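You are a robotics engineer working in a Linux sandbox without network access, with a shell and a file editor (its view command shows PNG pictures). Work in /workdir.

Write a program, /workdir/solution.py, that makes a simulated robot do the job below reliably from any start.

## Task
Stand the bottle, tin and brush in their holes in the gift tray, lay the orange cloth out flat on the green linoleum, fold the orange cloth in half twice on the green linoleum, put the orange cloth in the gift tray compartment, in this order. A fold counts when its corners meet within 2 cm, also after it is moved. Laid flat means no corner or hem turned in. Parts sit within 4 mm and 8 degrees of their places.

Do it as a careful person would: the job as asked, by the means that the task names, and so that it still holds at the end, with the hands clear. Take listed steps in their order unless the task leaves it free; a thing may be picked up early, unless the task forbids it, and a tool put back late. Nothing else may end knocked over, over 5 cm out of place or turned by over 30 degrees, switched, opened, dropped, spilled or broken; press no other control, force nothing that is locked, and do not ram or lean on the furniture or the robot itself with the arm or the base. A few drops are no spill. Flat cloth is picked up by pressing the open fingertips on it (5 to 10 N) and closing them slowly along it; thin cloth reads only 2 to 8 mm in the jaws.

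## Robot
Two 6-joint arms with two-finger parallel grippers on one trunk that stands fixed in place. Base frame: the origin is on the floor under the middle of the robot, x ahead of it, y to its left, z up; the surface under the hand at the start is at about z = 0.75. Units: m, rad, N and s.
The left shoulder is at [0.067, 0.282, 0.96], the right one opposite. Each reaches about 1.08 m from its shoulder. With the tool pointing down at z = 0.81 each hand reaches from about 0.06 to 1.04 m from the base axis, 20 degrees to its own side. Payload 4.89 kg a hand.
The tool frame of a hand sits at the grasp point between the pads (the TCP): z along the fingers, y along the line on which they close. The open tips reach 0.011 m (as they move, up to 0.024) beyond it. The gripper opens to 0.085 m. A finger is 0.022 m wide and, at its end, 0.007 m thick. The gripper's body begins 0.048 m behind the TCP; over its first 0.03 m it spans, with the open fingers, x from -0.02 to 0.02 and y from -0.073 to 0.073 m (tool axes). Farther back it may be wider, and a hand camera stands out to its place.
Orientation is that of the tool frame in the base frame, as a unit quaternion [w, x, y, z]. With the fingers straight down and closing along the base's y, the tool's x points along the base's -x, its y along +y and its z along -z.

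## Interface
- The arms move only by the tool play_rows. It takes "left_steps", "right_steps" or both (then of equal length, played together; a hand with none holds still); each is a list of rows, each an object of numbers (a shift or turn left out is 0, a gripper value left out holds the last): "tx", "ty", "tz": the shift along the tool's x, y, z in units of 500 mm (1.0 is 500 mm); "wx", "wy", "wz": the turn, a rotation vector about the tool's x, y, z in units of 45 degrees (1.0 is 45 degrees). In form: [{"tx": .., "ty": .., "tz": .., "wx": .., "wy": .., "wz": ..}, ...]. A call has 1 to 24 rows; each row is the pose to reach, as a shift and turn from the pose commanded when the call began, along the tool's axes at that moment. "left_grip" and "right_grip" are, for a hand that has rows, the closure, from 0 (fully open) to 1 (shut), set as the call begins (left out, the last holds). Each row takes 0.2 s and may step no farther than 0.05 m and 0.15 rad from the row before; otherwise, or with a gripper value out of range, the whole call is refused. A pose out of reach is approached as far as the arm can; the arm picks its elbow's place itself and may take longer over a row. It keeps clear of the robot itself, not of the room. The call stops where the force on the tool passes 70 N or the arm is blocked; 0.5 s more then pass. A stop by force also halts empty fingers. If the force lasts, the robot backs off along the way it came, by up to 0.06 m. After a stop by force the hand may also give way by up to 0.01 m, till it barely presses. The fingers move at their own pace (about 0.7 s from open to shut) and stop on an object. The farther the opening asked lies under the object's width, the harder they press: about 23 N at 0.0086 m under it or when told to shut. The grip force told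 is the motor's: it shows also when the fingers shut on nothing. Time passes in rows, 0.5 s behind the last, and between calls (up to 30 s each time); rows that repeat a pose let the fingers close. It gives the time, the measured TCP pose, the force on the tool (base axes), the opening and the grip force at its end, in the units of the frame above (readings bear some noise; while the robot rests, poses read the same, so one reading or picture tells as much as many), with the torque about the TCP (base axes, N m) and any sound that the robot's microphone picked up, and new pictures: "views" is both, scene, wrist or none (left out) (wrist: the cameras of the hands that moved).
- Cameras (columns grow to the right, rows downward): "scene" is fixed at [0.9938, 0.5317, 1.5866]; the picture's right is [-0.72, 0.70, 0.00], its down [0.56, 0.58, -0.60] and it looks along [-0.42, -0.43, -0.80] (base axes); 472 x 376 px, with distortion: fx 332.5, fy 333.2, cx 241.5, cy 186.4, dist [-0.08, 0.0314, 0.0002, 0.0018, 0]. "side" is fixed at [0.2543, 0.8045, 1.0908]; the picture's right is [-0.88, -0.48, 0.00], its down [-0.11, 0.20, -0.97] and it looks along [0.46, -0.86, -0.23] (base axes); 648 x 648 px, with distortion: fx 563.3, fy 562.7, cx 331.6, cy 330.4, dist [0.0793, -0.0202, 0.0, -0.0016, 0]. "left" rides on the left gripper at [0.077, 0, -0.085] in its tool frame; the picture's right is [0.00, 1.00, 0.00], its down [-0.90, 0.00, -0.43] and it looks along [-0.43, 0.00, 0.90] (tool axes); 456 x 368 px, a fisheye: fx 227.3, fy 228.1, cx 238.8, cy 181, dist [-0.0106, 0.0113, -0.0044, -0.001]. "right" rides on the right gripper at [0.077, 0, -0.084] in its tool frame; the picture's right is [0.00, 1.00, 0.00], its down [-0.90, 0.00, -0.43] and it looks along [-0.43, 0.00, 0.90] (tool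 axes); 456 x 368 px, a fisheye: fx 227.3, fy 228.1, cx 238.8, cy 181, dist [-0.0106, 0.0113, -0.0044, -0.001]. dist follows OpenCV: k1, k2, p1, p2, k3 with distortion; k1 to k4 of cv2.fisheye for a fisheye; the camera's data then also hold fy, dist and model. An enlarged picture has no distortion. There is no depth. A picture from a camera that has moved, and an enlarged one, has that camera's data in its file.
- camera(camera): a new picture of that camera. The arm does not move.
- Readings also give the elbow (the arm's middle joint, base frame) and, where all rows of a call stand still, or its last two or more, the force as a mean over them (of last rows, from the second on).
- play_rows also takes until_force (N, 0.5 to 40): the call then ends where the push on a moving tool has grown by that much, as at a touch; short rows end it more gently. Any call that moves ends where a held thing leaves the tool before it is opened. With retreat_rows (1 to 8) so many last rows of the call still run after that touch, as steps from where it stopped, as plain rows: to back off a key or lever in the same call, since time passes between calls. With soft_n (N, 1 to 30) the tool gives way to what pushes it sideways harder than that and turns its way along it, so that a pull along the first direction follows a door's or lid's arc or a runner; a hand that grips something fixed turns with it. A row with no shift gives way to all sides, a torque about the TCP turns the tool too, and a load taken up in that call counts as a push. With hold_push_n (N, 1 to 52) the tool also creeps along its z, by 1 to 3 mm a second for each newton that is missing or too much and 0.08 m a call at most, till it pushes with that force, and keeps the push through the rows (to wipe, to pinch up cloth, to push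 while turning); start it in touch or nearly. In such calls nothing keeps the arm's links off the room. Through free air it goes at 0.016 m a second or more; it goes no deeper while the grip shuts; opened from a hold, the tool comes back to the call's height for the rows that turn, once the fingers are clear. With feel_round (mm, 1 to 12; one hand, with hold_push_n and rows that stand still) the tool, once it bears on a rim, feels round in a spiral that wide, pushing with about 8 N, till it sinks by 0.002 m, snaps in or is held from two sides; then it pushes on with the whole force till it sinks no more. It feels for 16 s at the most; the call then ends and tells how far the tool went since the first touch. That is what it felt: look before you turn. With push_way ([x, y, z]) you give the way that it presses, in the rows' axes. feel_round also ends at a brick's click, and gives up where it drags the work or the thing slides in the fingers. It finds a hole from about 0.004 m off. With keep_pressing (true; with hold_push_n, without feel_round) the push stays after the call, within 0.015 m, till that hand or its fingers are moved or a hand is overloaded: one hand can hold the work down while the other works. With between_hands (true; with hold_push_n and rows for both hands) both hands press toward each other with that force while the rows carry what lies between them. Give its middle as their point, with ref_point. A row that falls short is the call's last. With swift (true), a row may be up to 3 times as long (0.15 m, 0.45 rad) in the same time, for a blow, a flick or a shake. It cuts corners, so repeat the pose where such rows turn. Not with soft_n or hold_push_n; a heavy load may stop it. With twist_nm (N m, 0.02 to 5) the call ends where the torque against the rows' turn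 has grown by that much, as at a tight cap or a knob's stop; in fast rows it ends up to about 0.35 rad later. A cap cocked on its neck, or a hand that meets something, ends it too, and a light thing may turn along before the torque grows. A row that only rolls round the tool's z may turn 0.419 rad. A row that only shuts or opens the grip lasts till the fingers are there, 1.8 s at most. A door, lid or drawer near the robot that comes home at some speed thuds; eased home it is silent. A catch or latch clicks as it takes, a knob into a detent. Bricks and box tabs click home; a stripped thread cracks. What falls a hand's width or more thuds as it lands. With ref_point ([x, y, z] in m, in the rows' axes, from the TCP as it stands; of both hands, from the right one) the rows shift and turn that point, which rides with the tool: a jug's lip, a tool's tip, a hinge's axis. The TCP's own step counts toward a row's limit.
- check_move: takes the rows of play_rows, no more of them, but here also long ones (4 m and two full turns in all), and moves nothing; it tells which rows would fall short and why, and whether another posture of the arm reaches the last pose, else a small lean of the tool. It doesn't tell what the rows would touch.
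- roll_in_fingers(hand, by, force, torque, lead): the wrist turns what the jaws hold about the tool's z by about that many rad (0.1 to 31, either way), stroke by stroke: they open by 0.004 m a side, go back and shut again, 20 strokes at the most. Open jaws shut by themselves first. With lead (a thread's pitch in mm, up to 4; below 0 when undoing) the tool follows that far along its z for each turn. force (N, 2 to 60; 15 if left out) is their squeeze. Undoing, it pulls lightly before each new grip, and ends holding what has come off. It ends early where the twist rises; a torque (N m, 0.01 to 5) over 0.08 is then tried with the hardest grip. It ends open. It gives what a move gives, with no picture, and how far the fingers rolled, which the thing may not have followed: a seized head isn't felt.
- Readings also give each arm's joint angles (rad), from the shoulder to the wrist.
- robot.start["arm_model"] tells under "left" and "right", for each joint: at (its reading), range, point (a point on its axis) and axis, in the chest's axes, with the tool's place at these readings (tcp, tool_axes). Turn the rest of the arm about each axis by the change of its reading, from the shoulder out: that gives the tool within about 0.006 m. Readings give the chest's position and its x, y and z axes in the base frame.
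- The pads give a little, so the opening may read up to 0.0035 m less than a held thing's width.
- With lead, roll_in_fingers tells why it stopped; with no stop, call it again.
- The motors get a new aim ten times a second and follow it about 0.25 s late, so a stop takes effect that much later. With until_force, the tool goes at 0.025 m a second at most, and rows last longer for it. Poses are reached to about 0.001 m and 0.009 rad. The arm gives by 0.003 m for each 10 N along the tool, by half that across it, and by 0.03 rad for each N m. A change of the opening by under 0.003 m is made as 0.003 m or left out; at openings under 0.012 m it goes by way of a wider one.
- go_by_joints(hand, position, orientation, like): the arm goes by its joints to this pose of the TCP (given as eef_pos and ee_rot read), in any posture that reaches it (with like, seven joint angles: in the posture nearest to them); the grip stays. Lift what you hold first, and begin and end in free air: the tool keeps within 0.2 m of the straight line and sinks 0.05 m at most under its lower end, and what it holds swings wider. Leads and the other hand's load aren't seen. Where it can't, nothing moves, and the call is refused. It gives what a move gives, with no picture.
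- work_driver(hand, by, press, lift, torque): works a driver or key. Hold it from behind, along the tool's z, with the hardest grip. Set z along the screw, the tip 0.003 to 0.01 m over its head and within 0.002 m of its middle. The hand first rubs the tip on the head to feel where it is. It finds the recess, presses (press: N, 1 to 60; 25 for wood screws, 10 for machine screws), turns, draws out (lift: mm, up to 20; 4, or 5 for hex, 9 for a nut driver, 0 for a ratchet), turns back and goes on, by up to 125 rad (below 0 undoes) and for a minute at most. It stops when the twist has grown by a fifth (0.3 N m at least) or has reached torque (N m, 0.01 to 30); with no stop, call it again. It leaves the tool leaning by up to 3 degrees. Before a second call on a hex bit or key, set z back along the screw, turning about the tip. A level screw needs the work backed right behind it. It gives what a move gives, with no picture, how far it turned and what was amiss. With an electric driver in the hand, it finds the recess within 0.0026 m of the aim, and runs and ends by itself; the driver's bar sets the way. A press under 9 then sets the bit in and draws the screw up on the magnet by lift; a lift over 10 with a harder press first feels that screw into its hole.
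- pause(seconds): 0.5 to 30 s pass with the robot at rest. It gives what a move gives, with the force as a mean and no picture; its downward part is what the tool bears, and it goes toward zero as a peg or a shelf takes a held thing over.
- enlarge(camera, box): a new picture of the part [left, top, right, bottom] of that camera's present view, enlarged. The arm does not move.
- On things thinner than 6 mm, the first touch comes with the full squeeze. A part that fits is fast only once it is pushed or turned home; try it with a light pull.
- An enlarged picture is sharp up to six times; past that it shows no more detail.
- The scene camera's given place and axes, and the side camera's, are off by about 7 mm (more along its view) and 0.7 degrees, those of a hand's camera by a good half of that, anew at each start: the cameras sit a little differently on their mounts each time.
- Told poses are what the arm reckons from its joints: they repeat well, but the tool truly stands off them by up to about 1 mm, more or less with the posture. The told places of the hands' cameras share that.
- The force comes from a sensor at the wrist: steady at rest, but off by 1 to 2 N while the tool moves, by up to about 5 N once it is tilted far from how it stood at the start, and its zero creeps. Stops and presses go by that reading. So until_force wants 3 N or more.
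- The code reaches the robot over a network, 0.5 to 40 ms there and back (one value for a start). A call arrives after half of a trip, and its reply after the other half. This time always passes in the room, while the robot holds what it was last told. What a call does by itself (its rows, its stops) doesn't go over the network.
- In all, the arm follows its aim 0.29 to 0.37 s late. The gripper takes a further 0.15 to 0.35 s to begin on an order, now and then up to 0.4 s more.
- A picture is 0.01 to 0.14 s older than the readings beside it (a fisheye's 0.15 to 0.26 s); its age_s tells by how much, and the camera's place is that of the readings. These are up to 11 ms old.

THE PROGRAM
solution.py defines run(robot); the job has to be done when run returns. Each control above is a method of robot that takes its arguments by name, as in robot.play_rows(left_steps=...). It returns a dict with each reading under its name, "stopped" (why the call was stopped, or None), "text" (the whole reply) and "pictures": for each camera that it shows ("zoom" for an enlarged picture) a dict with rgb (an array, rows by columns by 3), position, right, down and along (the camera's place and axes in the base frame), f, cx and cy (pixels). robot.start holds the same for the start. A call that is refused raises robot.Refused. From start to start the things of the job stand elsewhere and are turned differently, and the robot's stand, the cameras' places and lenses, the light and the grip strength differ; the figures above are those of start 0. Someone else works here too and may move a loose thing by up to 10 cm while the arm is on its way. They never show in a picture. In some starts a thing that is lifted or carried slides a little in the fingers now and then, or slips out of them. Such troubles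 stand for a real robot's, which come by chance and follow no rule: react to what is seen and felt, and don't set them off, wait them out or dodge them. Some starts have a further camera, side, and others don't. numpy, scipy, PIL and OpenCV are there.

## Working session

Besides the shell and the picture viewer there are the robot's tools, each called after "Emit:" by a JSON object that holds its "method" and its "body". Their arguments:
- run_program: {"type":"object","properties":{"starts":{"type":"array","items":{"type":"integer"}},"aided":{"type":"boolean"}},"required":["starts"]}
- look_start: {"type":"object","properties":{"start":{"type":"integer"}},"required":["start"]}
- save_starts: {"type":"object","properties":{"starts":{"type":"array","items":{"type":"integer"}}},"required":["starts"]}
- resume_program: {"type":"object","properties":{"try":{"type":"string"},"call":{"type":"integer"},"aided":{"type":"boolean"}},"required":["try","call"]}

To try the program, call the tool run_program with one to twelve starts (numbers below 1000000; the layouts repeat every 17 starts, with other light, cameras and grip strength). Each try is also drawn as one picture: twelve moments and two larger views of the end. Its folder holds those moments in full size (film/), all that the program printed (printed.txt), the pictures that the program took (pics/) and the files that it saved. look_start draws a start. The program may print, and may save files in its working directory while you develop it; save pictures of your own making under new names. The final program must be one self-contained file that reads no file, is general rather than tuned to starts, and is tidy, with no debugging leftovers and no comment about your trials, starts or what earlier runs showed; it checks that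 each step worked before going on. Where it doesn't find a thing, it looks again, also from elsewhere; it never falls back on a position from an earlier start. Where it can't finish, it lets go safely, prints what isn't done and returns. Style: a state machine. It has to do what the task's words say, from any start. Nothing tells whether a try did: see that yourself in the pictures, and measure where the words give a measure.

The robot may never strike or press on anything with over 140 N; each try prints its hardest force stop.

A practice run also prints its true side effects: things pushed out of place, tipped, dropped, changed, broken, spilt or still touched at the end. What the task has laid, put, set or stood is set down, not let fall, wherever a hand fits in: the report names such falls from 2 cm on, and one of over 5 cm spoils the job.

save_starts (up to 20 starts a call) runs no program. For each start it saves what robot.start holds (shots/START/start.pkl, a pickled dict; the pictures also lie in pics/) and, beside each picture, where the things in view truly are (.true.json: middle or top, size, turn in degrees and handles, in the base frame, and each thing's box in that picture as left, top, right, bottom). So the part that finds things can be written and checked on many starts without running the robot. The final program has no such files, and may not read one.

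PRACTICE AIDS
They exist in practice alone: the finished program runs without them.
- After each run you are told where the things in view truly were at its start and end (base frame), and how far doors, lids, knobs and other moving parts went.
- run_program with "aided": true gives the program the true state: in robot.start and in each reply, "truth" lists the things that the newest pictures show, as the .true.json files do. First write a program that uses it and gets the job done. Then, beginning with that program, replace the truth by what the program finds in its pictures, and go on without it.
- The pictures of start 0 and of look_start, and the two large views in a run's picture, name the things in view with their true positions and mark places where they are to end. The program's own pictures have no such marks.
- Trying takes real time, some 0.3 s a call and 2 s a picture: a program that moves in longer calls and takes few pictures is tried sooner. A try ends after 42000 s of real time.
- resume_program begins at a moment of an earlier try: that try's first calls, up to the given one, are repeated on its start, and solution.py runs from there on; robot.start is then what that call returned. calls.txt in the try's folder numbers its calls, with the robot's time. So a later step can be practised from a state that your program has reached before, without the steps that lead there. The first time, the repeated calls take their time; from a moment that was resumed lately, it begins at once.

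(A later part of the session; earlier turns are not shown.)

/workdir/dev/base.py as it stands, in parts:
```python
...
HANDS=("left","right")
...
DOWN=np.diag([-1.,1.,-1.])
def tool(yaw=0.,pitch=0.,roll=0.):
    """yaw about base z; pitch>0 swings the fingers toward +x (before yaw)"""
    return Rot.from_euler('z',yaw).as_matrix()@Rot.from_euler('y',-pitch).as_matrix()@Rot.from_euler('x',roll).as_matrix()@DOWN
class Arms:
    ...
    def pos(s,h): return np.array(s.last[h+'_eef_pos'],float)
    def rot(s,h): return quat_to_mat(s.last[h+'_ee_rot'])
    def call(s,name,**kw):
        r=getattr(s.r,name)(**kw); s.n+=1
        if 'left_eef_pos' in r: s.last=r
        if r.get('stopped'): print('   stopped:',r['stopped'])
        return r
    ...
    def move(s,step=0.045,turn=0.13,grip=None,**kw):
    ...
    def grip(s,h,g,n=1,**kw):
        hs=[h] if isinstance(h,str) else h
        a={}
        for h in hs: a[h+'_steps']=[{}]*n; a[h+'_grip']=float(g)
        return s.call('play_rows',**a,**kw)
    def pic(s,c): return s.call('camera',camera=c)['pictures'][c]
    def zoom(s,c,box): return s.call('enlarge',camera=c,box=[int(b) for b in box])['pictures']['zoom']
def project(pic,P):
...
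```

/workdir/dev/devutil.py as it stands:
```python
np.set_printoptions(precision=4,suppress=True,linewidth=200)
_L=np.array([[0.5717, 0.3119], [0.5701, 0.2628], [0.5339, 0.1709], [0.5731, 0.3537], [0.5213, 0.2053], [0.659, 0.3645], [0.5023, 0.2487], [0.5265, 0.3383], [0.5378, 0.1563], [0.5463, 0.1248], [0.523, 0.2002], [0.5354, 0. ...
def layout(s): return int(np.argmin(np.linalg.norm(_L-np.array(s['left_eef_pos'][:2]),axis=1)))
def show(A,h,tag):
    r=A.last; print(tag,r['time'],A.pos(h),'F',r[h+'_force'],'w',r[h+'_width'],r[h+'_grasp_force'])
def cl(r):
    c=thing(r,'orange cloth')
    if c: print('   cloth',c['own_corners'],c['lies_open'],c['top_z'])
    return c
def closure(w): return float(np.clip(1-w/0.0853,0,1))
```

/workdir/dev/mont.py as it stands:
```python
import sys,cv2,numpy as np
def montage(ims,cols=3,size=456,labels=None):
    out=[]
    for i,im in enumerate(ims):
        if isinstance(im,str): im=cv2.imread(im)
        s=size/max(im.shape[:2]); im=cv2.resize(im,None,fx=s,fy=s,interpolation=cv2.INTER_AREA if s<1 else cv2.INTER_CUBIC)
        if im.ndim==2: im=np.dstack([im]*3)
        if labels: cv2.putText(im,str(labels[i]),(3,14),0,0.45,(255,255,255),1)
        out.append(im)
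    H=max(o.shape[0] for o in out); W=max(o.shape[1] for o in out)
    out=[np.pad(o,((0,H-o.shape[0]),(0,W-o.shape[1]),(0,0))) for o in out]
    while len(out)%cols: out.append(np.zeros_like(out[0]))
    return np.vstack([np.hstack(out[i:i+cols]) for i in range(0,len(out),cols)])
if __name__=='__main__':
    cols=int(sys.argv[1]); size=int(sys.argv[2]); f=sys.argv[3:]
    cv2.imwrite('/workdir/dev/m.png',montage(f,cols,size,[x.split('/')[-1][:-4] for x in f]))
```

Emit:
{"method": "run_program", "body": {"starts": [3,5,7,10], "aided": true}}

```text
start 3: the program ran to its end; ended at 26 s after 13 calls; force stops 0; side effects: care cloth is still touched; picture: runs/004_start3/film.png
truly, at the start (base frame, m): oak gift tray middle [0.831, -0.155, 0.765], turned 76.0 degrees; oil bottle middle [0.584, -0.274, 0.794], turned -34.0 degrees; beeswax tin middle [0.6, -0.101, 0.765], turned -102.0 degrees; wax brush middle [0.573, -0.195, 0.77], turned 106.0 degrees; orange cloth middle [0.765, 0.367, 0.769], its own corners [[0.683, 0.302, 0.751], [0.753, 0.35, 0.751], [0.79, 0.477, 0.751], [0.797, 0.303, 0.751]], 22% lying open; green linoleum top [0.74, 0.12, 0.75], turned -90.0 degrees; gift tray compartment top [0.799, -0.147, 0.755], turned 76.0 degrees; chair spindle middle [0.72, -0.51, 0.904], turned -90.0 degrees; crest rail middle [0.72, -0.54, 0.968], turned -90.0 degrees; chair spindle middle [0.72, -0.54, 0.904], turned -90.0 degrees; doll chair middle [0.67, -0.54, 0.871], turned -90.0 degrees; chair spindle middle [0.72, -0.57, 0.904], turned -90.0 degrees; walnut finial middle [0.72, -0.6, 0.993], turned -90.0 degrees
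truly, at the end (base frame, m): oak gift tray middle [0.831, -0.155, 0.765], turned 76.0 degrees; oil bottle middle [0.584, -0.274, 0.794], turned -34.0 degrees; beeswax tin middle [0.6, -0.101, 0.765], turned -102.0 degrees; wax brush middle [0.573, -0.195, 0.77], turned 106.0 degrees; orange cloth middle [0.799, 0.247, 1.089], its own corners [[0.791, 0.22, 0.946], [0.802, 0.284, 0.976], [0.775, 0.254, 1.164], [0.864, 0.215, 1.055]], 13% lying open; green linoleum top [0.74, 0.12, 0.75], turned -90.0 degrees; gift tray compartment top [0.799, -0.147, 0.755], turned 76.0 degrees; chair spindle middle [0.72, -0.51, 0.904], turned -90.0 degrees; crest rail middle [0.72, -0.54, 0.968], turned -90.0 degrees; chair spindle middle [0.72, -0.54, 0.904], turned -90.0 degrees; doll chair middle [0.67, -0.54, 0.871], turned -90.0 degrees; chair spindle middle [0.72, -0.57, 0.904], turned -90.0 degrees; walnut finial middle [0.72, -0.6, 0.993], turned -90.0 degrees
   stopped: stopped in row 6 (left hand): the force on the tool changed by as much as was asked; the commanded pose now lies on the row's line, as far along as the tool got
touch 5.1 [0.7808 0.434  0.7704] F [-0.5, 0.0, 1.4] w 0.0605 0.8
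press 6.4 [0.7808 0.4336 0.77  ] F [-1.0, 0.0, 5.6] w 0.0608 1.2
close 8.5 [0.7808 0.4325 0.773 ] F [0.6, -1.3, 6.5] w 0.0445 1.3
close 10.2 [0.7813 0.4323 0.7746] F [1.4, -1.9, 7.9] w 0.03 1.5
close 12.2 [0.7812 0.4331 0.7757] F [-0.6, -1.6, 5.8] w 0.0144 1.1
close 18.1 [0.7811 0.4333 0.7755] F [-2.1, 0.5, 8.0] w 0.0039 5.6
lift 20.1 [0.7799 0.3927 0.8461] F [-0.4, -0.4, -0.9] w 0.0023 39.6
lift 23.4 [0.7788 0.2533 1.1995] F [0.1, -0.3, -0.7] w 0.0023 39.7
   cloth [[0.791, 0.22, 0.946], [0.802, 0.284, 0.976], [0.775, 0.254, 1.164], [0.864, 0.215, 1.055]] 0.13 1.192

start 5: the program ran to its end; ended at 20 s after 13 calls; force stops 0; side effects: care cloth is still touched; picture: runs/004_start5/film.png
truly, at the start (base frame, m): oak gift tray middle [0.792, -0.07, 0.765], turned 11.0 degrees; oil bottle middle [0.594, -0.118, 0.794], turned 136.0 degrees; beeswax tin middle [0.584, -0.269, 0.765], turned 3.0 degrees; wax brush middle [0.712, -0.302, 0.77], turned -20.0 degrees; orange cloth middle [0.79, 0.388, 0.766], its own corners [[0.717, 0.331, 0.751], [0.774, 0.371, 0.751], [0.842, 0.497, 0.751], [0.842, 0.312, 0.751]], 28% lying open; green linoleum top [0.74, 0.12, 0.75], turned -90.0 degrees; gift tray compartment top [0.786, -0.038, 0.755], turned 11.0 degrees; walnut finial middle [0.72, -0.48, 0.993], turned -90.0 degrees; crest rail middle [0.72, -0.54, 0.968], turned -90.0 degrees; chair spindle middle [0.72, -0.51, 0.904], turned -90.0 degrees; chair spindle middle [0.72, -0.54, 0.904], turned -90.0 degrees; doll chair middle [0.67, -0.54, 0.871], turned -90.0 degrees; walnut finial middle [0.72, -0.6, 0.993], turned -90.0 degrees; chair spindle middle [0.72, -0.57, 0.904], turned -90.0 degrees
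truly, at the end (base frame, m): oak gift tray middle [0.792, -0.07, 0.765], turned 11.0 degrees; oil bottle middle [0.594, -0.118, 0.794], turned 136.0 degrees; beeswax tin middle [0.584, -0.269, 0.765], turned 3.0 degrees; wax brush middle [0.712, -0.302, 0.77], turned -20.0 degrees; orange cloth middle [0.822, 0.28, 1.004], its own corners [[0.833, 0.247, 0.831], [0.841, 0.346, 0.976], [0.826, 0.314, 1.169], [0.829, 0.321, 0.922]], 12% lying open; green linoleum top [0.74, 0.12, 0.75], turned -90.0 degrees; gift tray compartment top [0.786, -0.038, 0.755], turned 11.0 degrees; walnut finial middle [0.72, -0.48, 0.993], turned -90.0 degrees; crest rail middle [0.72, -0.54, 0.968], turned -90.0 degrees; chair spindle middle [0.72, -0.51, 0.904], turned -90.0 degrees; chair spindle middle [0.72, -0.54, 0.904], turned -90.0 degrees; doll chair middle [0.67, -0.54, 0.871], turned -90.0 degrees; walnut finial middle [0.72, -0.6, 0.993], turned -90.0 degrees; chair spindle middle [0.72, -0.57, 0.904], turned -90.0 degrees
   stopped: stopped in row 6 (left hand): the force on the tool changed by as much as was asked; the commanded pose now lies on the row's line, as far along as the tool got
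touch 5.2 [0.8275 0.4659 0.7707] F [0.1, -0.3, 1.6] w 0.0605 0.2
press 6.5 [0.8277 0.4657 0.7702] F [-0.2, -1.1, 6.1] w 0.0608 1.5
close 7.9 [0.8281 0.4652 0.7731] F [1.7, -0.8, 8.0] w 0.0456 2.1
close 9.3 [0.8287 0.4655 0.7749] F [1.7, -1.1, 8.3] w 0.03 1.8
close 10.9 [0.8278 0.4658 0.7759] F [1.6, -1.1, 6.7] w 0.0137 0.6
close 12.9 [0.8277 0.4656 0.7758] F [0.7, -1.3, 6.4] w 0.0025 31.8
lift 14.2 [0.8259 0.4252 0.8466] F [-0.1, 0.2, 0.1] w 0.0025 31.5
lift 17.4 [0.826  0.2886 1.1943] F [0.4, 0.0, 0.3] w 0.0025 31.6
   cloth [[0.833, 0.247, 0.831], [0.841, 0.346, 0.976], [0.826, 0.314, 1.169], [0.829, 0.321, 0.922]] 0.12 1.18

start 7: the program ran to its end; ended at 26 s after 15 calls; force stops 0; side effects: care cloth is still touched; picture: runs/004_start7/film.png
truly, at the start (base frame, m): oak gift tray middle [0.848, -0.09, 0.765], turned -27.0 degrees; oil bottle middle [0.595, -0.316, 0.794], turned -176.0 degrees; beeswax tin middle [0.641, -0.081, 0.765], turned -88.0 degrees; wax brush middle [0.591, -0.161, 0.77], turned 24.0 degrees; orange cloth middle [0.714, 0.407, 0.765], its own corners [[0.634, 0.353, 0.751], [0.7, 0.383, 0.751], [0.766, 0.515, 0.751], [0.757, 0.328, 0.751]], 29% lying open; green linoleum top [0.74, 0.12, 0.75], turned -90.0 degrees; gift tray compartment top [0.863, -0.061, 0.755], turned -27.0 degrees; walnut finial middle [0.72, -0.48, 0.993], turned -90.0 degrees; chair spindle middle [0.72, -0.51, 0.904], turned -90.0 degrees; crest rail middle [0.72, -0.54, 0.968], turned -90.0 degrees; chair spindle middle [0.72, -0.54, 0.904], turned -90.0 degrees; doll chair middle [0.67, -0.54, 0.871], turned -90.0 degrees; chair spindle middle [0.72, -0.57, 0.904], turned -90.0 degrees; walnut finial middle [0.72,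 -0.6, 0.993], turned -90.0 degrees
truly, at the end (base frame, m): oak gift tray middle [0.848, -0.09, 0.765], turned -27.0 degrees; oil bottle middle [0.595, -0.316, 0.794], turned -176.0 degrees; beeswax tin middle [0.641, -0.081, 0.765], turned -88.0 degrees; wax brush middle [0.591, -0.161, 0.77], turned 24.0 degrees; orange cloth middle [0.77, 0.308, 1.009], its own corners [[0.706, 0.33, 0.837], [0.788, 0.334, 0.959], [0.761, 0.328, 1.175], [0.799, 0.358, 0.933]], 12% lying open; green linoleum top [0.74, 0.12, 0.75], turned -90.0 degrees; gift tray compartment top [0.863, -0.061, 0.755], turned -27.0 degrees; walnut finial middle [0.72, -0.48, 0.993], turned -90.0 degrees; chair spindle middle [0.72, -0.51, 0.904], turned -90.0 degrees; crest rail middle [0.72, -0.54, 0.968], turned -90.0 degrees; chair spindle middle [0.72, -0.54, 0.904], turned -90.0 degrees; doll chair middle [0.67, -0.54, 0.871], turned -90.0 degrees; chair spindle middle [0.72, -0.57, 0.904], turned -90.0 degrees; walnut finial middle [0.72, -0.6, 0.993], turned -90.0 degrees
   stopped: stopped in row 8 (left hand): the force on the tool changed by as much as was asked; the commanded pose now lies on the row's line, as far along as the tool got
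touch 5.8 [0.7575 0.4972 0.7647] F [-0.1, 1.0, 1.7] w 0.0805 0.6
press 7.1 [0.7575 0.4969 0.7638] F [-0.8, 0.0, 5.7] w 0.0813 2.0
close 8.6 [0.7577 0.4961 0.768 ] F [0.3, -1.4, 7.3] w 0.0665 2.3
close 11.5 [0.7579 0.4968 0.7721] F [0.9, -1.6, 7.3] w 0.0505 1.6
close 13.2 [0.7576 0.4964 0.7745] F [-0.5, -1.8, 7.6] w 0.0345 1.7
close 14.9 [0.758  0.4968 0.7758] F [-0.6, -1.1, 6.8] w 0.0192 0.9
close 17.4 [0.7581 0.4975 0.7759] F [0.4, 0.2, 6.4] w 0.0045 0.1
close 18.9 [0.758  0.497  0.7758] F [0.0, -1.3, 6.4] w 0.0015 30.0
lift 20.3 [0.757  0.4566 0.8471] F [-0.2, -0.2, -0.2] w 0.0015 29.9
lift 23.6 [0.7585 0.3169 1.1998] F [0.3, 0.0, -0.1] w 0.0015 29.5
   cloth [[0.707, 0.33, 0.837], [0.788, 0.334, 0.959], [0.761, 0.328, 1.175], [0.798, 0.358, 0.933]] 0.11 1.189

start 10: the program ran to its end; ended at 29 s after 15 calls; force stops 0; side effects: care cloth is still touched; picture: runs/004_start10/film.png
truly, at the start (base frame, m): oak gift tray middle [0.928, -0.272, 0.765], turned 85.0 degrees; oil bottle middle [0.668, -0.3, 0.794], turned 21.0 degrees; beeswax tin middle [0.588, -0.235, 0.765], turned 117.0 degrees; wax brush middle [0.592, -0.416, 0.77], turned -65.0 degrees; orange cloth middle [0.718, 0.369, 0.764], its own corners [[0.65, 0.311, 0.751], [0.703, 0.354, 0.751], [0.764, 0.477, 0.751], [0.757, 0.299, 0.751]], 28% lying open; green linoleum top [0.74, 0.02, 0.75], turned -90.0 degrees; gift tray compartment top [0.895, -0.269, 0.755], turned 85.0 degrees; walnut finial middle [0.72, -0.58, 0.993], turned -90.0 degrees; crest rail middle [0.72, -0.64, 0.968], turned -90.0 degrees; chair spindle middle [0.72, -0.61, 0.904], turned -90.0 degrees; chair spindle middle [0.72, -0.64, 0.904], turned -90.0 degrees; doll chair middle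 [0.67, -0.64, 0.871], turned -90.0 degrees; walnut finial middle [0.72, -0.7, 0.993], turned -90.0 degrees; chair spindle middle [0.72, -0.67, 0.904], turned -90.0 degrees
truly, at the end (base frame, m): oak gift tray middle [0.928, -0.272, 0.765], turned 85.0 degrees; oil bottle middle [0.668, -0.3, 0.794], turned 21.0 degrees; beeswax tin middle [0.588, -0.235, 0.765], turned 117.0 degrees; wax brush middle [0.592, -0.416, 0.77], turned -65.0 degrees; orange cloth middle [0.758, 0.238, 1.104], its own corners [[0.691, 0.264, 1.01], [0.764, 0.207, 0.976], [0.755, 0.269, 1.068], [0.773, 0.199, 1.093]], 13% lying open; green linoleum top [0.74, 0.02, 0.75], turned -90.0 degrees; gift tray compartment top [0.895, -0.269, 0.755], turned 85.0 degrees; walnut finial middle [0.72, -0.58, 0.993], turned -90.0 degrees; crest rail middle [0.72, -0.64, 0.968], turned -90.0 degrees; chair spindle middle [0.72, -0.61, 0.904], turned -90.0 degrees; chair spindle middle [0.72, -0.64, 0.904], turned -90.0 degrees; doll chair middle [0.67, -0.64, 0.871], turned -90.0 degrees; walnut finial middle [0.72, -0.7, 0.993], turned -90.0 degrees; chair spindle middle [0.72, -0.67, 0.904], turned -90.0 degrees
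   stopped: stopped in row 7 (left hand): the force on the tool changed by as much as was asked; the commanded pose now lies on the row's line, as far along as the tool got
touch 5.6 [0.7406 0.422  0.7665] F [-0.6, 0.4, 2.4] w 0.0809 0.8
press 6.9 [0.7404 0.4218 0.7653] F [-0.8, 0.6, 4.9] w 0.0816 1.6
close 8.6 [0.7412 0.421  0.7701] F [-1.1, -1.3, 8.1] w 0.0673 3.0
close 10.2 [0.7416 0.4212 0.7739] F [-0.8, -1.8, 7.3] w 0.0503 2.7
close 12.3 [0.7415 0.421  0.7765] F [-0.6, -1.4, 6.3] w 0.032 1.0
close 13.9 [0.7411 0.4212 0.7776] F [-1.0, -1.6, 6.6] w 0.0167 1.5
close 15.6 [0.7413 0.4221 0.7773] F [0.2, 0.7, 5.9] w 0.0031 3.5
close 21.5 [0.7416 0.4222 0.7772] F [-1.8, 0.6, 7.6] w 0.0031 3.5
lift 22.8 [0.7396 0.3813 0.8464] F [-0.7, 0.4, 0.0] w 0.0027 3.3
lift 26.1 [0.7415 0.2411 1.1993] F [-0.1, 0.6, -0.4] w 0.0027 3.1
   cloth [[0.691, 0.264, 1.01], [0.764, 0.207, 0.976], [0.755, 0.269, 1.068], [0.773, 0.199, 1.093]] 0.13 1.198
```

```bash
cd /workdir; f=""; for s in 3 5 7 10; do f="$f $(ls runs/004_start$s/pics/*.png | grep -v 000_)"; done; python3 dev/mont.py 4 400 $f
```

```text
(no output)
```

View /workdir/dev/m.png

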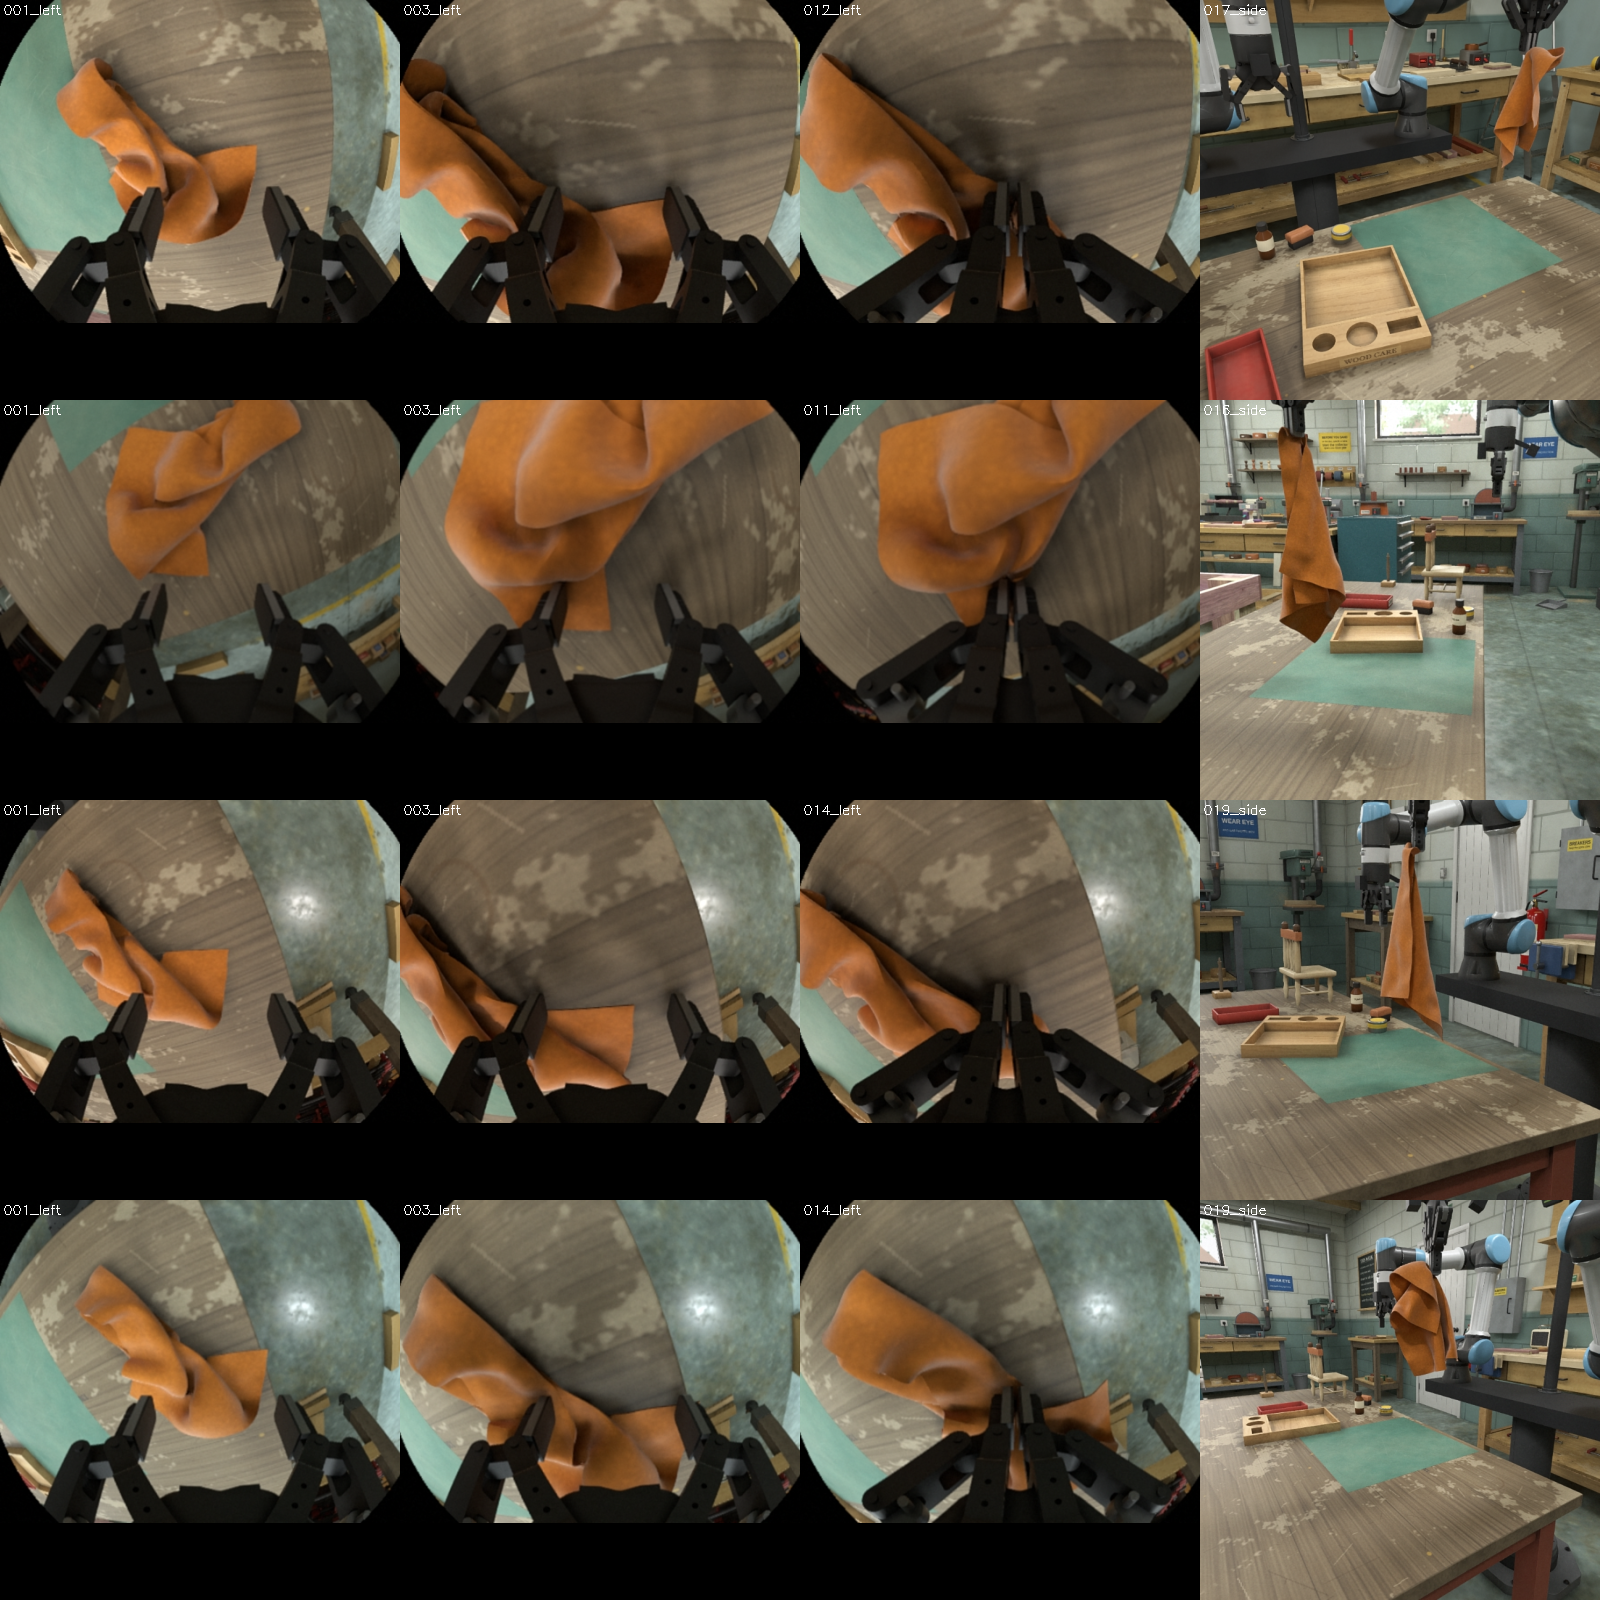

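```bash
cd /workdir; cat >> dev/devutil.py <<'E'
def pinch(A,h,p,yaw,w=0.06,pitch=0.,f=7,dw=0.02,R=None):
    R=tool(yaw,pitch) if R is None else R
    zt=R[:,2]
    base=np.array([p[0],p[1],0.751])
    A.move(**{h:(base-zt*0.02+[0,0,0.07],R)},grip=closure(w))
    A.move(**{h:(base-zt*0.02+[0,0,0.012],R)})
    A.move(**{h:(base-zt*0.02+[0,0,-0.015],R)},step=0.004,until_force=4)
    for ww in np.arange(w-dw,-dw+0.001,-dw):
        r=A.grip(h,closure(ww),2,hold_push_n=f)
    show(A,h,'pinched')
def top(A,h,c,H=0.36,yaw=0,box=(110,40,370,300)):
    R=tool(yaw,-0.2)
    cam=np.array([c[0],c[1],0.75+H])-Rot.from_euler('z',yaw).apply([0.11,0,0])
    A.move(**{h:(cam-R@np.array([0.077,0,-0.085]),R)},grip=0)
    r=A.call('enlarge',camera=h,box=list(box)); 
    return cl(r),r['pictures']['zoom']
E
sed -i "s/if r.get('stopped'): print('   stopped:',r\['stopped'\])/if r.get('stopped') and 'as much as was asked' not in r['stopped']: print('   stopped:',r['stopped'])/" dev/base.py
cat > dev/e3.py <<'E'
def run(robot):
    A=Arms(robot); s=robot.start
    p=A.pos('left'); R=A.rot('left')
    A.move(right=([0.76,0.0,1.0],tool(np.pi/2,1.1)))
    for a in (0,1,2):
        A.move(left=(p,Rot.from_euler('z',a*0.8).as_matrix()@R))
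        A.zoom('right',[90,30,390,330])
    A.move(right=([0.6,-0.3,1.1],tool()))
    A.move(left=([0.76,0.42,1.13],R))
    A.move(left=([0.76,0.30,0.93],R),step=0.025)
    A.move(left=([0.76,0.10,0.79],R),step=0.025)
    A.grip('left',0.3,3)
    A.move(left=([0.76,0.10,0.9],R))
    top(A,'left',[0.76,0.25])
E
cat dev/base.py dev/devutil.py dev/e3.py > solution.py
```

```text
(no output)
```

Emit:
{"method": "resume_program", "body": {"try": "004_start7", "call": 15, "aided": true}}

```text
start 7: the program ran to its end; ended at 52 s after 15 calls; force stops 0; side effects: none; picture: runs/005_start7/film.png
truly, at the start (base frame, m): oak gift tray middle [0.848, -0.09, 0.765], turned -27.0 degrees; oil bottle middle [0.595, -0.316, 0.794], turned -176.0 degrees; beeswax tin middle [0.641, -0.081, 0.765], turned -88.0 degrees; wax brush middle [0.591, -0.161, 0.77], turned 24.0 degrees; orange cloth middle [0.714, 0.407, 0.765], its own corners [[0.634, 0.353, 0.751], [0.7, 0.383, 0.751], [0.766, 0.515, 0.751], [0.757, 0.328, 0.751]], 29% lying open; green linoleum top [0.74, 0.12, 0.75], turned -90.0 degrees; gift tray compartment top [0.863, -0.061, 0.755], turned -27.0 degrees; walnut finial middle [0.72, -0.48, 0.993], turned -90.0 degrees; chair spindle middle [0.72, -0.51, 0.904], turned -90.0 degrees; crest rail middle [0.72, -0.54, 0.968], turned -90.0 degrees; chair spindle middle [0.72, -0.54, 0.904], turned -90.0 degrees; doll chair middle [0.67, -0.54, 0.871], turned -90.0 degrees; chair spindle middle [0.72, -0.57, 0.904], turned -90.0 degrees; walnut finial middle [0.72, -0.6, 0.993], turned -90.0 degrees
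truly, at the end (base frame, m): oak gift tray middle [0.848, -0.09, 0.765], turned -27.0 degrees; oil bottle middle [0.595, -0.316, 0.794], turned -176.0 degrees; beeswax tin middle [0.641, -0.081, 0.765], turned -88.0 degrees; wax brush middle [0.591, -0.161, 0.77], turned 24.0 degrees; orange cloth middle [0.766, 0.238, 0.76], its own corners [[0.685, 0.376, 0.765], [0.826, 0.291, 0.761], [0.804, 0.054, 0.762], [0.809, 0.303, 0.76]], 42% lying open; green linoleum top [0.74, 0.12, 0.75], turned -90.0 degrees; gift tray compartment top [0.863, -0.061, 0.755], turned -27.0 degrees; walnut finial middle [0.72, -0.48, 0.993], turned -90.0 degrees; crest rail middle [0.72, -0.54, 0.968], turned -90.0 degrees; chair spindle middle [0.72, -0.51, 0.904], turned -90.0 degrees; chair spindle middle [0.72, -0.54, 0.904], turned -90.0 degrees; walnut finial middle [0.72, -0.6, 0.993], turned -90.0 degrees; chair spindle middle [0.72, -0.57, 0.904], turned -90.0 degrees; doll chair middle [0.67, -0.54, 0.871], turned -90.0 degrees
   cloth [[0.685, 0.376, 0.765], [0.826, 0.291, 0.761], [0.804, 0.054, 0.762], [0.809, 0.303, 0.76]] 0.42 0.789
```

```bash
cd /workdir; python3 dev/mont.py 4 400 $(ls runs/005_start7/pics/*zoom.png)
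```

```text
(no output)
```

View /workdir/dev/m.png

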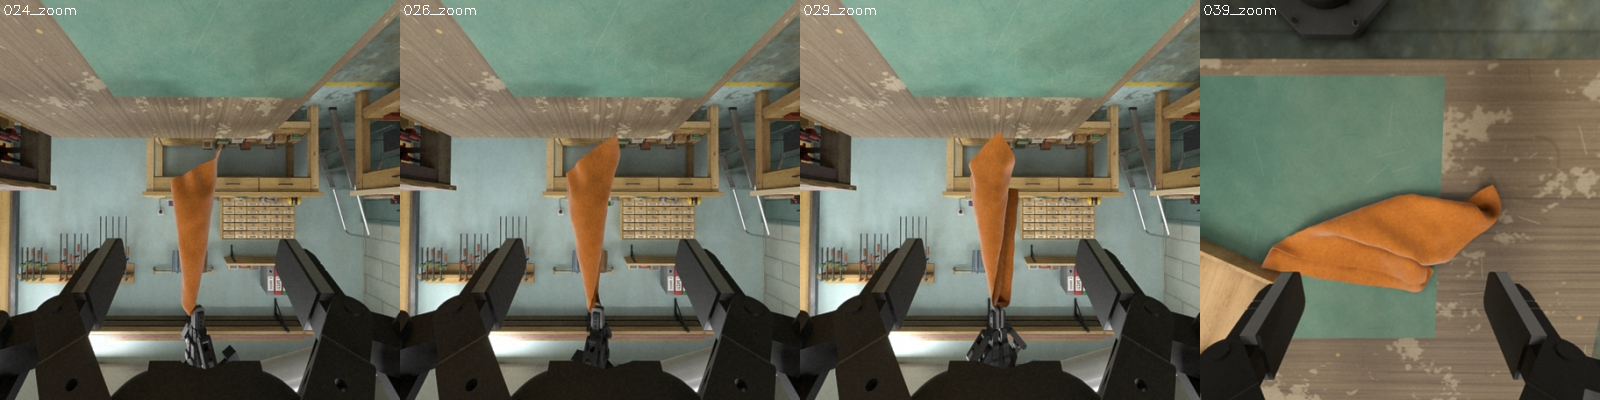

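```bash
cd /workdir
cat >> dev/devutil.py <<'E'
def Rz(a): return Rot.from_euler('z',a).as_matrix()
def lean(yaw,way,a):
    """tool turned by yaw, then the fingers swung by a toward the horizontal direction way"""
    return Rot.from_rotvec(-a*np.array([-np.sin(way),np.cos(way),0])).as_matrix()@tool(yaw)
E
cat > dev/e4.py <<'E'
def run(robot):
    A=Arms(robot); s=robot.start
    pinch(A,'left',[0.70,0.27],np.radians(-90),w=0.06)
    A.move(left=(A.pos('left')+[0,0,0.005],None))
    pinch(A,'right',[0.795,0.075],np.radians(60),w=0.06)
    A.pic('side')
    pl,pr=A.pos('left'),A.pos('right')
    d=np.linalg.norm((pl-pr)[:2]); print(d)
    a=np.arctan2(*(pl-pr)[[1,0]])-np.pi/2
    Rl,Rr=[lean(0,0,0.5)@DOWN.T@Rz(-a)@A.rot(h) for h in HANDS]
    A.move(left=(pl+[0,0,0.05],None),right=(pr+[0,0,0.05],None))
    y=0.19
    A.move(left=([0.85,y+d/2-0.01,1.05],Rl),right=([0.85,y-d/2+0.01,1.05],Rr),step=0.03); show(A,'left','up');show(A,'right','up')
    for k in range(8):
        pl,pr=A.pos('left'),A.pos('right')
        A.move(left=(pl+[0,0.004,0],None),right=(pr-[0,0.004,0],None)); 
        F=np.array(A.last['right_force'])-A.last['left_force']
        print(np.linalg.norm(A.pos('left')-A.pos('right')),A.last['left_force'],A.last['right_force'],A.last['left_width'],A.last['right_width'])
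        if k==0:F0=F
        if (F-F0)[1]>5: break
    r=A.call('camera',camera='side'); cl(r)
    pl,pr=A.pos('left'),A.pos('right')
    for x,z in((0.85,0.99),(0.68,0.82),(0.60,0.785)):
        A.move(left=([x,pl[1],z],None),right=([x,pr[1],z],None),step=0.025)
    A.grip(HANDS,0.4,3)
    A.move(left=([0.58,pl[1],0.9],None),right=([0.58,pr[1],0.9],None))
    A.move(right=([0.55,-0.2,1.05],tool()))
    top(A,'left',[0.74,0.19])
E
cat dev/base.py dev/devutil.py dev/e4.py > solution.py
```

```text
(no output)
```

Emit:
{"method": "resume_program", "body": {"try": "005_start7", "call": 30, "aided": true}}

```text
start 7: the program ran to its end; ended at 106 s after 33 calls; force stops 0; side effects: none; picture: runs/006_start7/film.png
truly, at the start (base frame, m): oak gift tray middle [0.848, -0.09, 0.765], turned -27.0 degrees; oil bottle middle [0.595, -0.316, 0.794], turned -176.0 degrees; beeswax tin middle [0.641, -0.081, 0.765], turned -88.0 degrees; wax brush middle [0.591, -0.161, 0.77], turned 24.0 degrees; orange cloth middle [0.714, 0.407, 0.765], its own corners [[0.634, 0.353, 0.751], [0.7, 0.383, 0.751], [0.766, 0.515, 0.751], [0.757, 0.328, 0.751]], 29% lying open; green linoleum top [0.74, 0.12, 0.75], turned -90.0 degrees; gift tray compartment top [0.863, -0.061, 0.755], turned -27.0 degrees; walnut finial middle [0.72, -0.48, 0.993], turned -90.0 degrees; chair spindle middle [0.72, -0.51, 0.904], turned -90.0 degrees; crest rail middle [0.72, -0.54, 0.968], turned -90.0 degrees; chair spindle middle [0.72, -0.54, 0.904], turned -90.0 degrees; doll chair middle [0.67, -0.54, 0.871], turned -90.0 degrees; chair spindle middle [0.72, -0.57, 0.904], turned -90.0 degrees; walnut finial middle [0.72, -0.6, 0.993], turned -90.0 degrees
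truly, at the end (base frame, m): oak gift tray middle [0.843, -0.082, 0.765], turned -24.0 degrees; oil bottle middle [0.595, -0.316, 0.794], turned -176.0 degrees; beeswax tin middle [0.641, -0.081, 0.765], turned -88.0 degrees; wax brush middle [0.591, -0.161, 0.77], turned 24.0 degrees; orange cloth middle [0.672, 0.307, 0.762], its own corners [[0.619, 0.419, 0.754], [0.736, 0.257, 0.758], [0.791, 0.29, 0.751], [0.751, 0.292, 0.757]], 30% lying open; green linoleum top [0.74, 0.12, 0.75], turned -90.0 degrees; gift tray compartment top [0.857, -0.051, 0.755], turned -24.0 degrees; walnut finial middle [0.72, -0.48, 0.993], turned -90.0 degrees; chair spindle middle [0.72, -0.51, 0.904], turned -90.0 degrees; crest rail middle [0.72, -0.54, 0.968], turned -90.0 degrees; chair spindle middle [0.72, -0.54, 0.904], turned -90.0 degrees; doll chair middle [0.67, -0.54, 0.871], turned -90.0 degrees; chair spindle middle [0.72, -0.57, 0.904], turned -90.0 degrees; walnut finial middle [0.72, -0.6, 0.993], turned -90.0 degrees
pinched 67.3 [0.7005 0.2699 0.7761] F [0.1, -0.8, 7.0] w 0.004 9.8
pinched 79.2 [0.8001 0.072  0.8039] F [-0.6, -1.4, 7.0] w 0.0 22.5
0.22190998174935714
up 83.8 [0.8498 0.2914 1.0503] F [-0.2, 0.0, -0.7] w 0.0032 7.6
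up 83.8 [0.8491 0.0888 1.0491] F [-0.4, -0.2, 0.5] w 0.0 22.3
0.2106030389144468 [0.2, 0.7, -0.2] [-0.4, 0.8, 1.5] 0.0032 0.0
0.21820341427209614 [0.3, -0.3, -0.6] [-0.2, 0.4, 0.9] 0.0032 0.0
0.22600400438930285 [0.0, 0.3, -0.5] [-0.1, -0.1, 1.0] 0.0032 0.0
0.23470308902952258 [-0.6, -0.2, -0.1] [-0.8, 0.9, 1.4] 0.0032 0.0
0.24230202227798261 [0.1, 0.2, -0.7] [-0.3, 0.5, 1.3] 0.0032 0.0
0.2507008974854299 [-0.3, 0.2, -0.6] [-0.4, 0.2, 1.1] 0.0032 0.0
0.2592007137335852 [-0.1, -0.1, -0.6] [-0.1, 0.3, 1.1] 0.0032 0.0
0.2664008445932557 [-0.1, 0.5, -0.4] [-0.1, 0.0, 1.1] 0.0032 0.0
   cloth [[0.83, 0.4, 0.987], [0.89, 0.313, 0.896], [0.809, 0.282, 0.822], [0.874, 0.335, 0.879]] 0.17 1.045
   cloth [[0.619, 0.419, 0.754], [0.736, 0.257, 0.758], [0.791, 0.29, 0.751], [0.751, 0.292, 0.757]] 0.3 0.787
```

```bash
cd /workdir; tail -3 runs/005_start7/calls.txt; python3 dev/mont.py 3 500 $(ls runs/006_start7/pics/*.png | tail -3)
```

```text
28 50.6 s play_rows
29 52.3 s play_rows
30 52.3 s enlarge
```

View /workdir/dev/m.png

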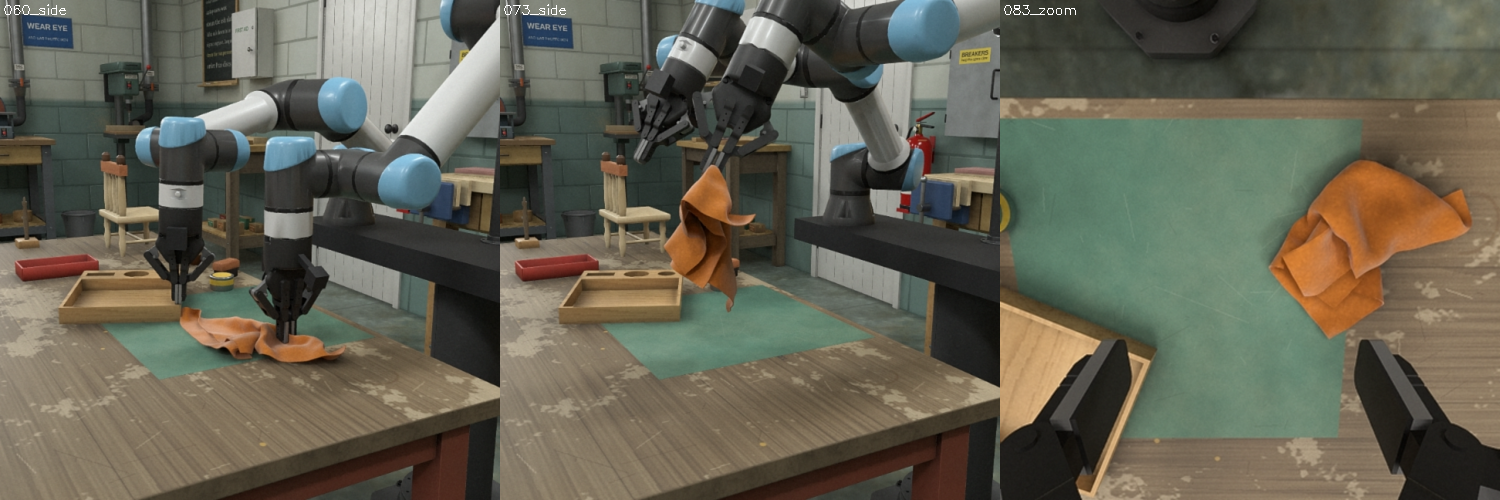

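```bash
cd /workdir; for d in runs/*; do echo $d $(stat -c '%y' $d/solution.py $d/film.png $d/printed.txt $d | cut -c12-19); done; ls -l --time-style=full-iso runs/006_start7/pics | awk '{print $7,$9}' | grep png; sed -n 30,70p runs/006_start7/calls.txt | tr '\n' ';'; pip list 2>/dev/null | head -50; which gcc g++ cc clang
```

```text
runs/002_start0 05:53:33 00:00:00 05:54:07 05:54:19
runs/003_start0 05:57:09 00:00:00 06:00:32 06:00:44
runs/004_start10 06:02:00 00:00:00 06:08:26 06:09:08
runs/004_start3 06:01:56 00:00:00 06:07:31 06:08:29
runs/004_start5 06:02:02 00:00:00 06:05:32 06:06:13
runs/004_start7 06:02:02 00:00:00 06:06:09 06:06:49
runs/005_start7 06:17:08 00:00:00 06:24:45 06:24:56
runs/006_start7 06:32:04 00:00:00 06:45:53 06:46:08
00:00:00.000000000 041_zoom.png
00:00:00.000000000 060_side.png
00:00:00.000000000 073_side.png
00:00:00.000000000 083_zoom.png
30 52.3 s enlarge;31 55.7 s play_rows;32 56.8 s play_rows;33 58.4 s play_rows;34 59.9 s play_rows;35 61.4 s play_rows;36 67.3 s play_rows;37 68.2 s play_rows;38 72.2 s play_rows;39 73.3 s play_rows;40 74.4 s play_rows;41 76.3 s play_rows;42 77.8 s play_rows;43 79.2 s play_rows;44 79.3 s camera;45 81.3 s play_rows;46 83.8 s play_rows;47 84.7 s play_rows;48 85.6 s play_rows;49 86.5 s play_rows;50 87.4 s play_rows;51 88.3 s play_rows;52 89.2 s play_rows;53 90.0 s play_rows;54 91.0 s play_rows;55 91.0 s camera;56 92.3 s play_rows;57 95.0 s play_rows;58 96.5 s play_rows;59 98.6 s play_rows;60 99.9 s play_rows;61 102.1 s play_rows;62 106.4 s play_rows;63 106.4 s enlarge;which: no gcc in (/usr/local/sbin:/usr/local/bin:/usr/sbin:/usr/bin:/sbin:/bin)
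which: no g++ in (/usr/local/sbin:/usr/local/bin:/usr/sbin:/usr/bin:/sbin:/bin)
which: no cc in (/usr/local/sbin:/usr/local/bin:/usr/sbin:/usr/bin:/sbin:/bin)
which: no clang in (/usr/local/sbin:/usr/local/bin:/usr/sbin:/usr/bin:/sbin:/bin)
```

```bash
cd /workdir
cd dev; cat > col.py <<'E'
import pickle,json,glob,numpy as np,cv2
from base import *
np.set_printoptions(precision=2,suppress=True,linewidth=220)
def load(s):
    T={}
    for f in glob.glob(f'/workdir/shots/{s}/pics/*.true.json'):
        for t in json.load(open(f))['things']: T[t['name']]=t
    return pickle.load(open(f'/workdir/shots/{s}/start.pkl','rb')),T
if __name__=='__main__':
  for s in range(0,17,2):
    st,T=load(s)
    for c in('scene','left','right'):
        p=st['pictures'][c]; im=cv2.blur(p['rgb'].astype(np.float32),(3,3))+1; o=[]
        l=np.array(T['green linoleum']['top'])
        pts={'lino':l+[-0.1,0.05,0],'table':l+[-0.15,0.25 if c!='right' else -0.25,0],'cloth':T['orange cloth']['centre'],'tray':T['gift tray compartment']['top'],'brush':np.array(T['wax brush']['centre'])+[0,0,0.02],'tin':np.array(T['beeswax tin']['centre'])+[0,0,0.015]}
        for n,P in pts.items():
            u=project(p,P).round().astype(int)
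            if 0<=u[0]<im.shape[1] and 0<=u[1]<im.shape[0]:
                r,g,b=im[u[1],u[0]]; o.append('%s %5.2f %5.2f %3d'%(n,np.log(r/g),np.log(g/b),g))
            else: o.append(' '*(len(n)+16))
        print('%2d %5s'%(s,c),' | '.join(o))
E
python3 col.py
```

```text
 0 scene lino -0.23  0.15 142 | table  0.14  0.23 114 | cloth  0.51  0.63  87 | tray  0.20  0.36 168 | brush  0.41  0.36 114 | tin  0.15  0.77 192
 0  left lino -0.23  0.15 170 | table  0.10  0.21 155 | cloth  0.54  0.78  92 | tray  0.15  0.29 211 | brush  0.33  0.31 127 | tin  0.12  0.66 223
 0 right lino -0.22  0.19 164 | table  0.14  0.24 143 |                       | tray  0.20  0.35 195 | brush  0.39  0.35 134 | tin  0.15  0.70 219
 2 scene lino -0.26  0.19 142 | table  0.14  0.27 109 | cloth  0.38  0.47 164 | tray  0.19  0.35 187 | brush  0.37  0.38 142 | tin  0.09  0.54 230
 2  left lino -0.27  0.13 124 | table  0.09  0.18 107 | cloth  0.31  0.33 131 | tray  0.14  0.27 173 | brush  0.34  0.31 122 | tin  0.10  0.68 195
 2 right lino -0.27  0.14 137 | table  0.10  0.18 124 | cloth  0.35  0.38 147 | tray  0.12  0.28 206 | brush  0.33  0.30 143 | tin  0.10  0.64 216
 4 scene lino -0.24  0.14 155 | table  0.11  0.20 141 | cloth  0.58  0.85 101 | tray  0.19  0.33 180 | brush  0.44  0.38 110 | tin  0.13  0.61 213
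 4  left lino -0.18  0.17 162 | table  0.15  0.23 148 | cloth  0.55  0.60  88 | tray  0.22  0.31 200 | brush  0.28  0.23 172 | tin  0.11  0.60 227
 4 right lino -0.30  0.12 155 | table  0.06  0.16 136 |                       | tray  0.13  0.28 189 | brush  0.27  0.24 107 | tin  0.09  0.67 217
 6 scene lino -0.28  0.19 118 | table  0.11  0.24  99 | cloth  0.54  0.90  92 | tray  0.18  0.37 175 | brush  0.19  0.27  90 | tin  0.11  0.43 151
 6  left lino -0.21  0.21 125 | table  0.12  0.26 131 | cloth  0.58  0.86  61 | tray  0.03  0.30  15 | brush  0.33  0.33 105 | tin  0.14  0.48 209
 6 right                      | table  0.10  0.24 122 |                       | tray  0.08  0.11  34 | brush  0.34  0.34 126 | tin  0.14  0.79 191
 8 scene lino -0.19  0.21 142 | table  0.17  0.25 155 | cloth  0.69  1.03  81 | tray  0.25  0.41 180 | brush  0.49  0.43 123 | tin  0.14  0.48 204
 8  left lino -0.22  0.18 152 | table  0.13  0.24 133 | cloth  0.55  0.66  83 | tray -0.04  0.12  28 | brush  0.34  0.30 152 | tin  0.12  0.65 219
 8 right lino -0.24  0.16 153 | table  0.12  0.23 137 | cloth  0.32  0.29 153 | tray  0.17  0.32 198 | brush  0.34  0.30 154 | tin  0.12  0.66 214
10 scene lino -0.22  0.15 152 | table  0.11  0.19 154 | cloth  0.49  0.76 127 | tray  0.20  0.36 179 | brush  0.38  0.34 127 | tin  0.16  0.76 203
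10  left lino -0.29  0.12 173 | table  0.07  0.20 142 | cloth  0.48  0.73 112 | tray  0.10  0.25 221 | brush  0.28  0.27 155 | tin  0.07  0.62 238
10 right lino -0.22  0.16 165 | table  0.14  0.70 221 |                       | tray  0.17  0.30 210 | brush  0.36  0.32 144 | tin  0.13  0.69 223
12 scene lino -0.17  0.21 175 | table  0.17  0.32 130 | cloth  0.54  0.87 125 | tray  0.15  0.34 218 | brush  0.27  0.29 147 | tin  0.11  0.40 178
12  left lino -0.17  0.20 169 | table  0.15  0.28 155 | cloth  0.54  0.77 109 | tray  0.20  0.43  79 | brush  0.17  0.26 164 | tin  0.09  0.57 232
12 right lino -0.23  0.18 178 | table  0.09  0.22  94 | cloth  0.40  0.51 149 | tray  0.10  0.29 229 | brush  0.30  0.32 181 | tin  0.06  0.61 239
14 scene lino -0.32  0.12 142 | table  0.05  0.19 132 | cloth  0.35  0.45 131 | tray  0.13  0.35 173 | brush  0.34  0.35 108 | tin  0.08  0.60 184
14  left lino -0.29  0.12 147 | table  0.05  0.17 144 | cloth  0.47  0.70 108 | tray  0.13  0.25 199 | brush  0.24  0.25 134 | tin  0.09  0.58 212
14 right lino -0.32  0.12 164 | table  0.01  0.18 235 |                       | tray  0.11  0.27 210 | brush  0.32  0.30 133 | tin  0.08  0.63 236
16 scene lino -0.28  0.12 157 | table  0.09  0.20 123 | cloth  0.46  0.69 130 | tray  0.15  0.30 194 | brush  0.33  0.30 140 | tin  0.12  0.74 211
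16  left lino -0.26  0.17 188 | table  0.07  0.22 179 | cloth  0.48  0.81 140 | tray  0.01  0.28 253 | brush  0.25  0.27 181 | tin  0.03  0.68 247
16 right lino -0.30  0.10 165 | table  0.06  0.17 146 |                       | tray  0.13  0.26 207 | brush  0.30  0.26 158 | tin  0.10  0.69 224
```

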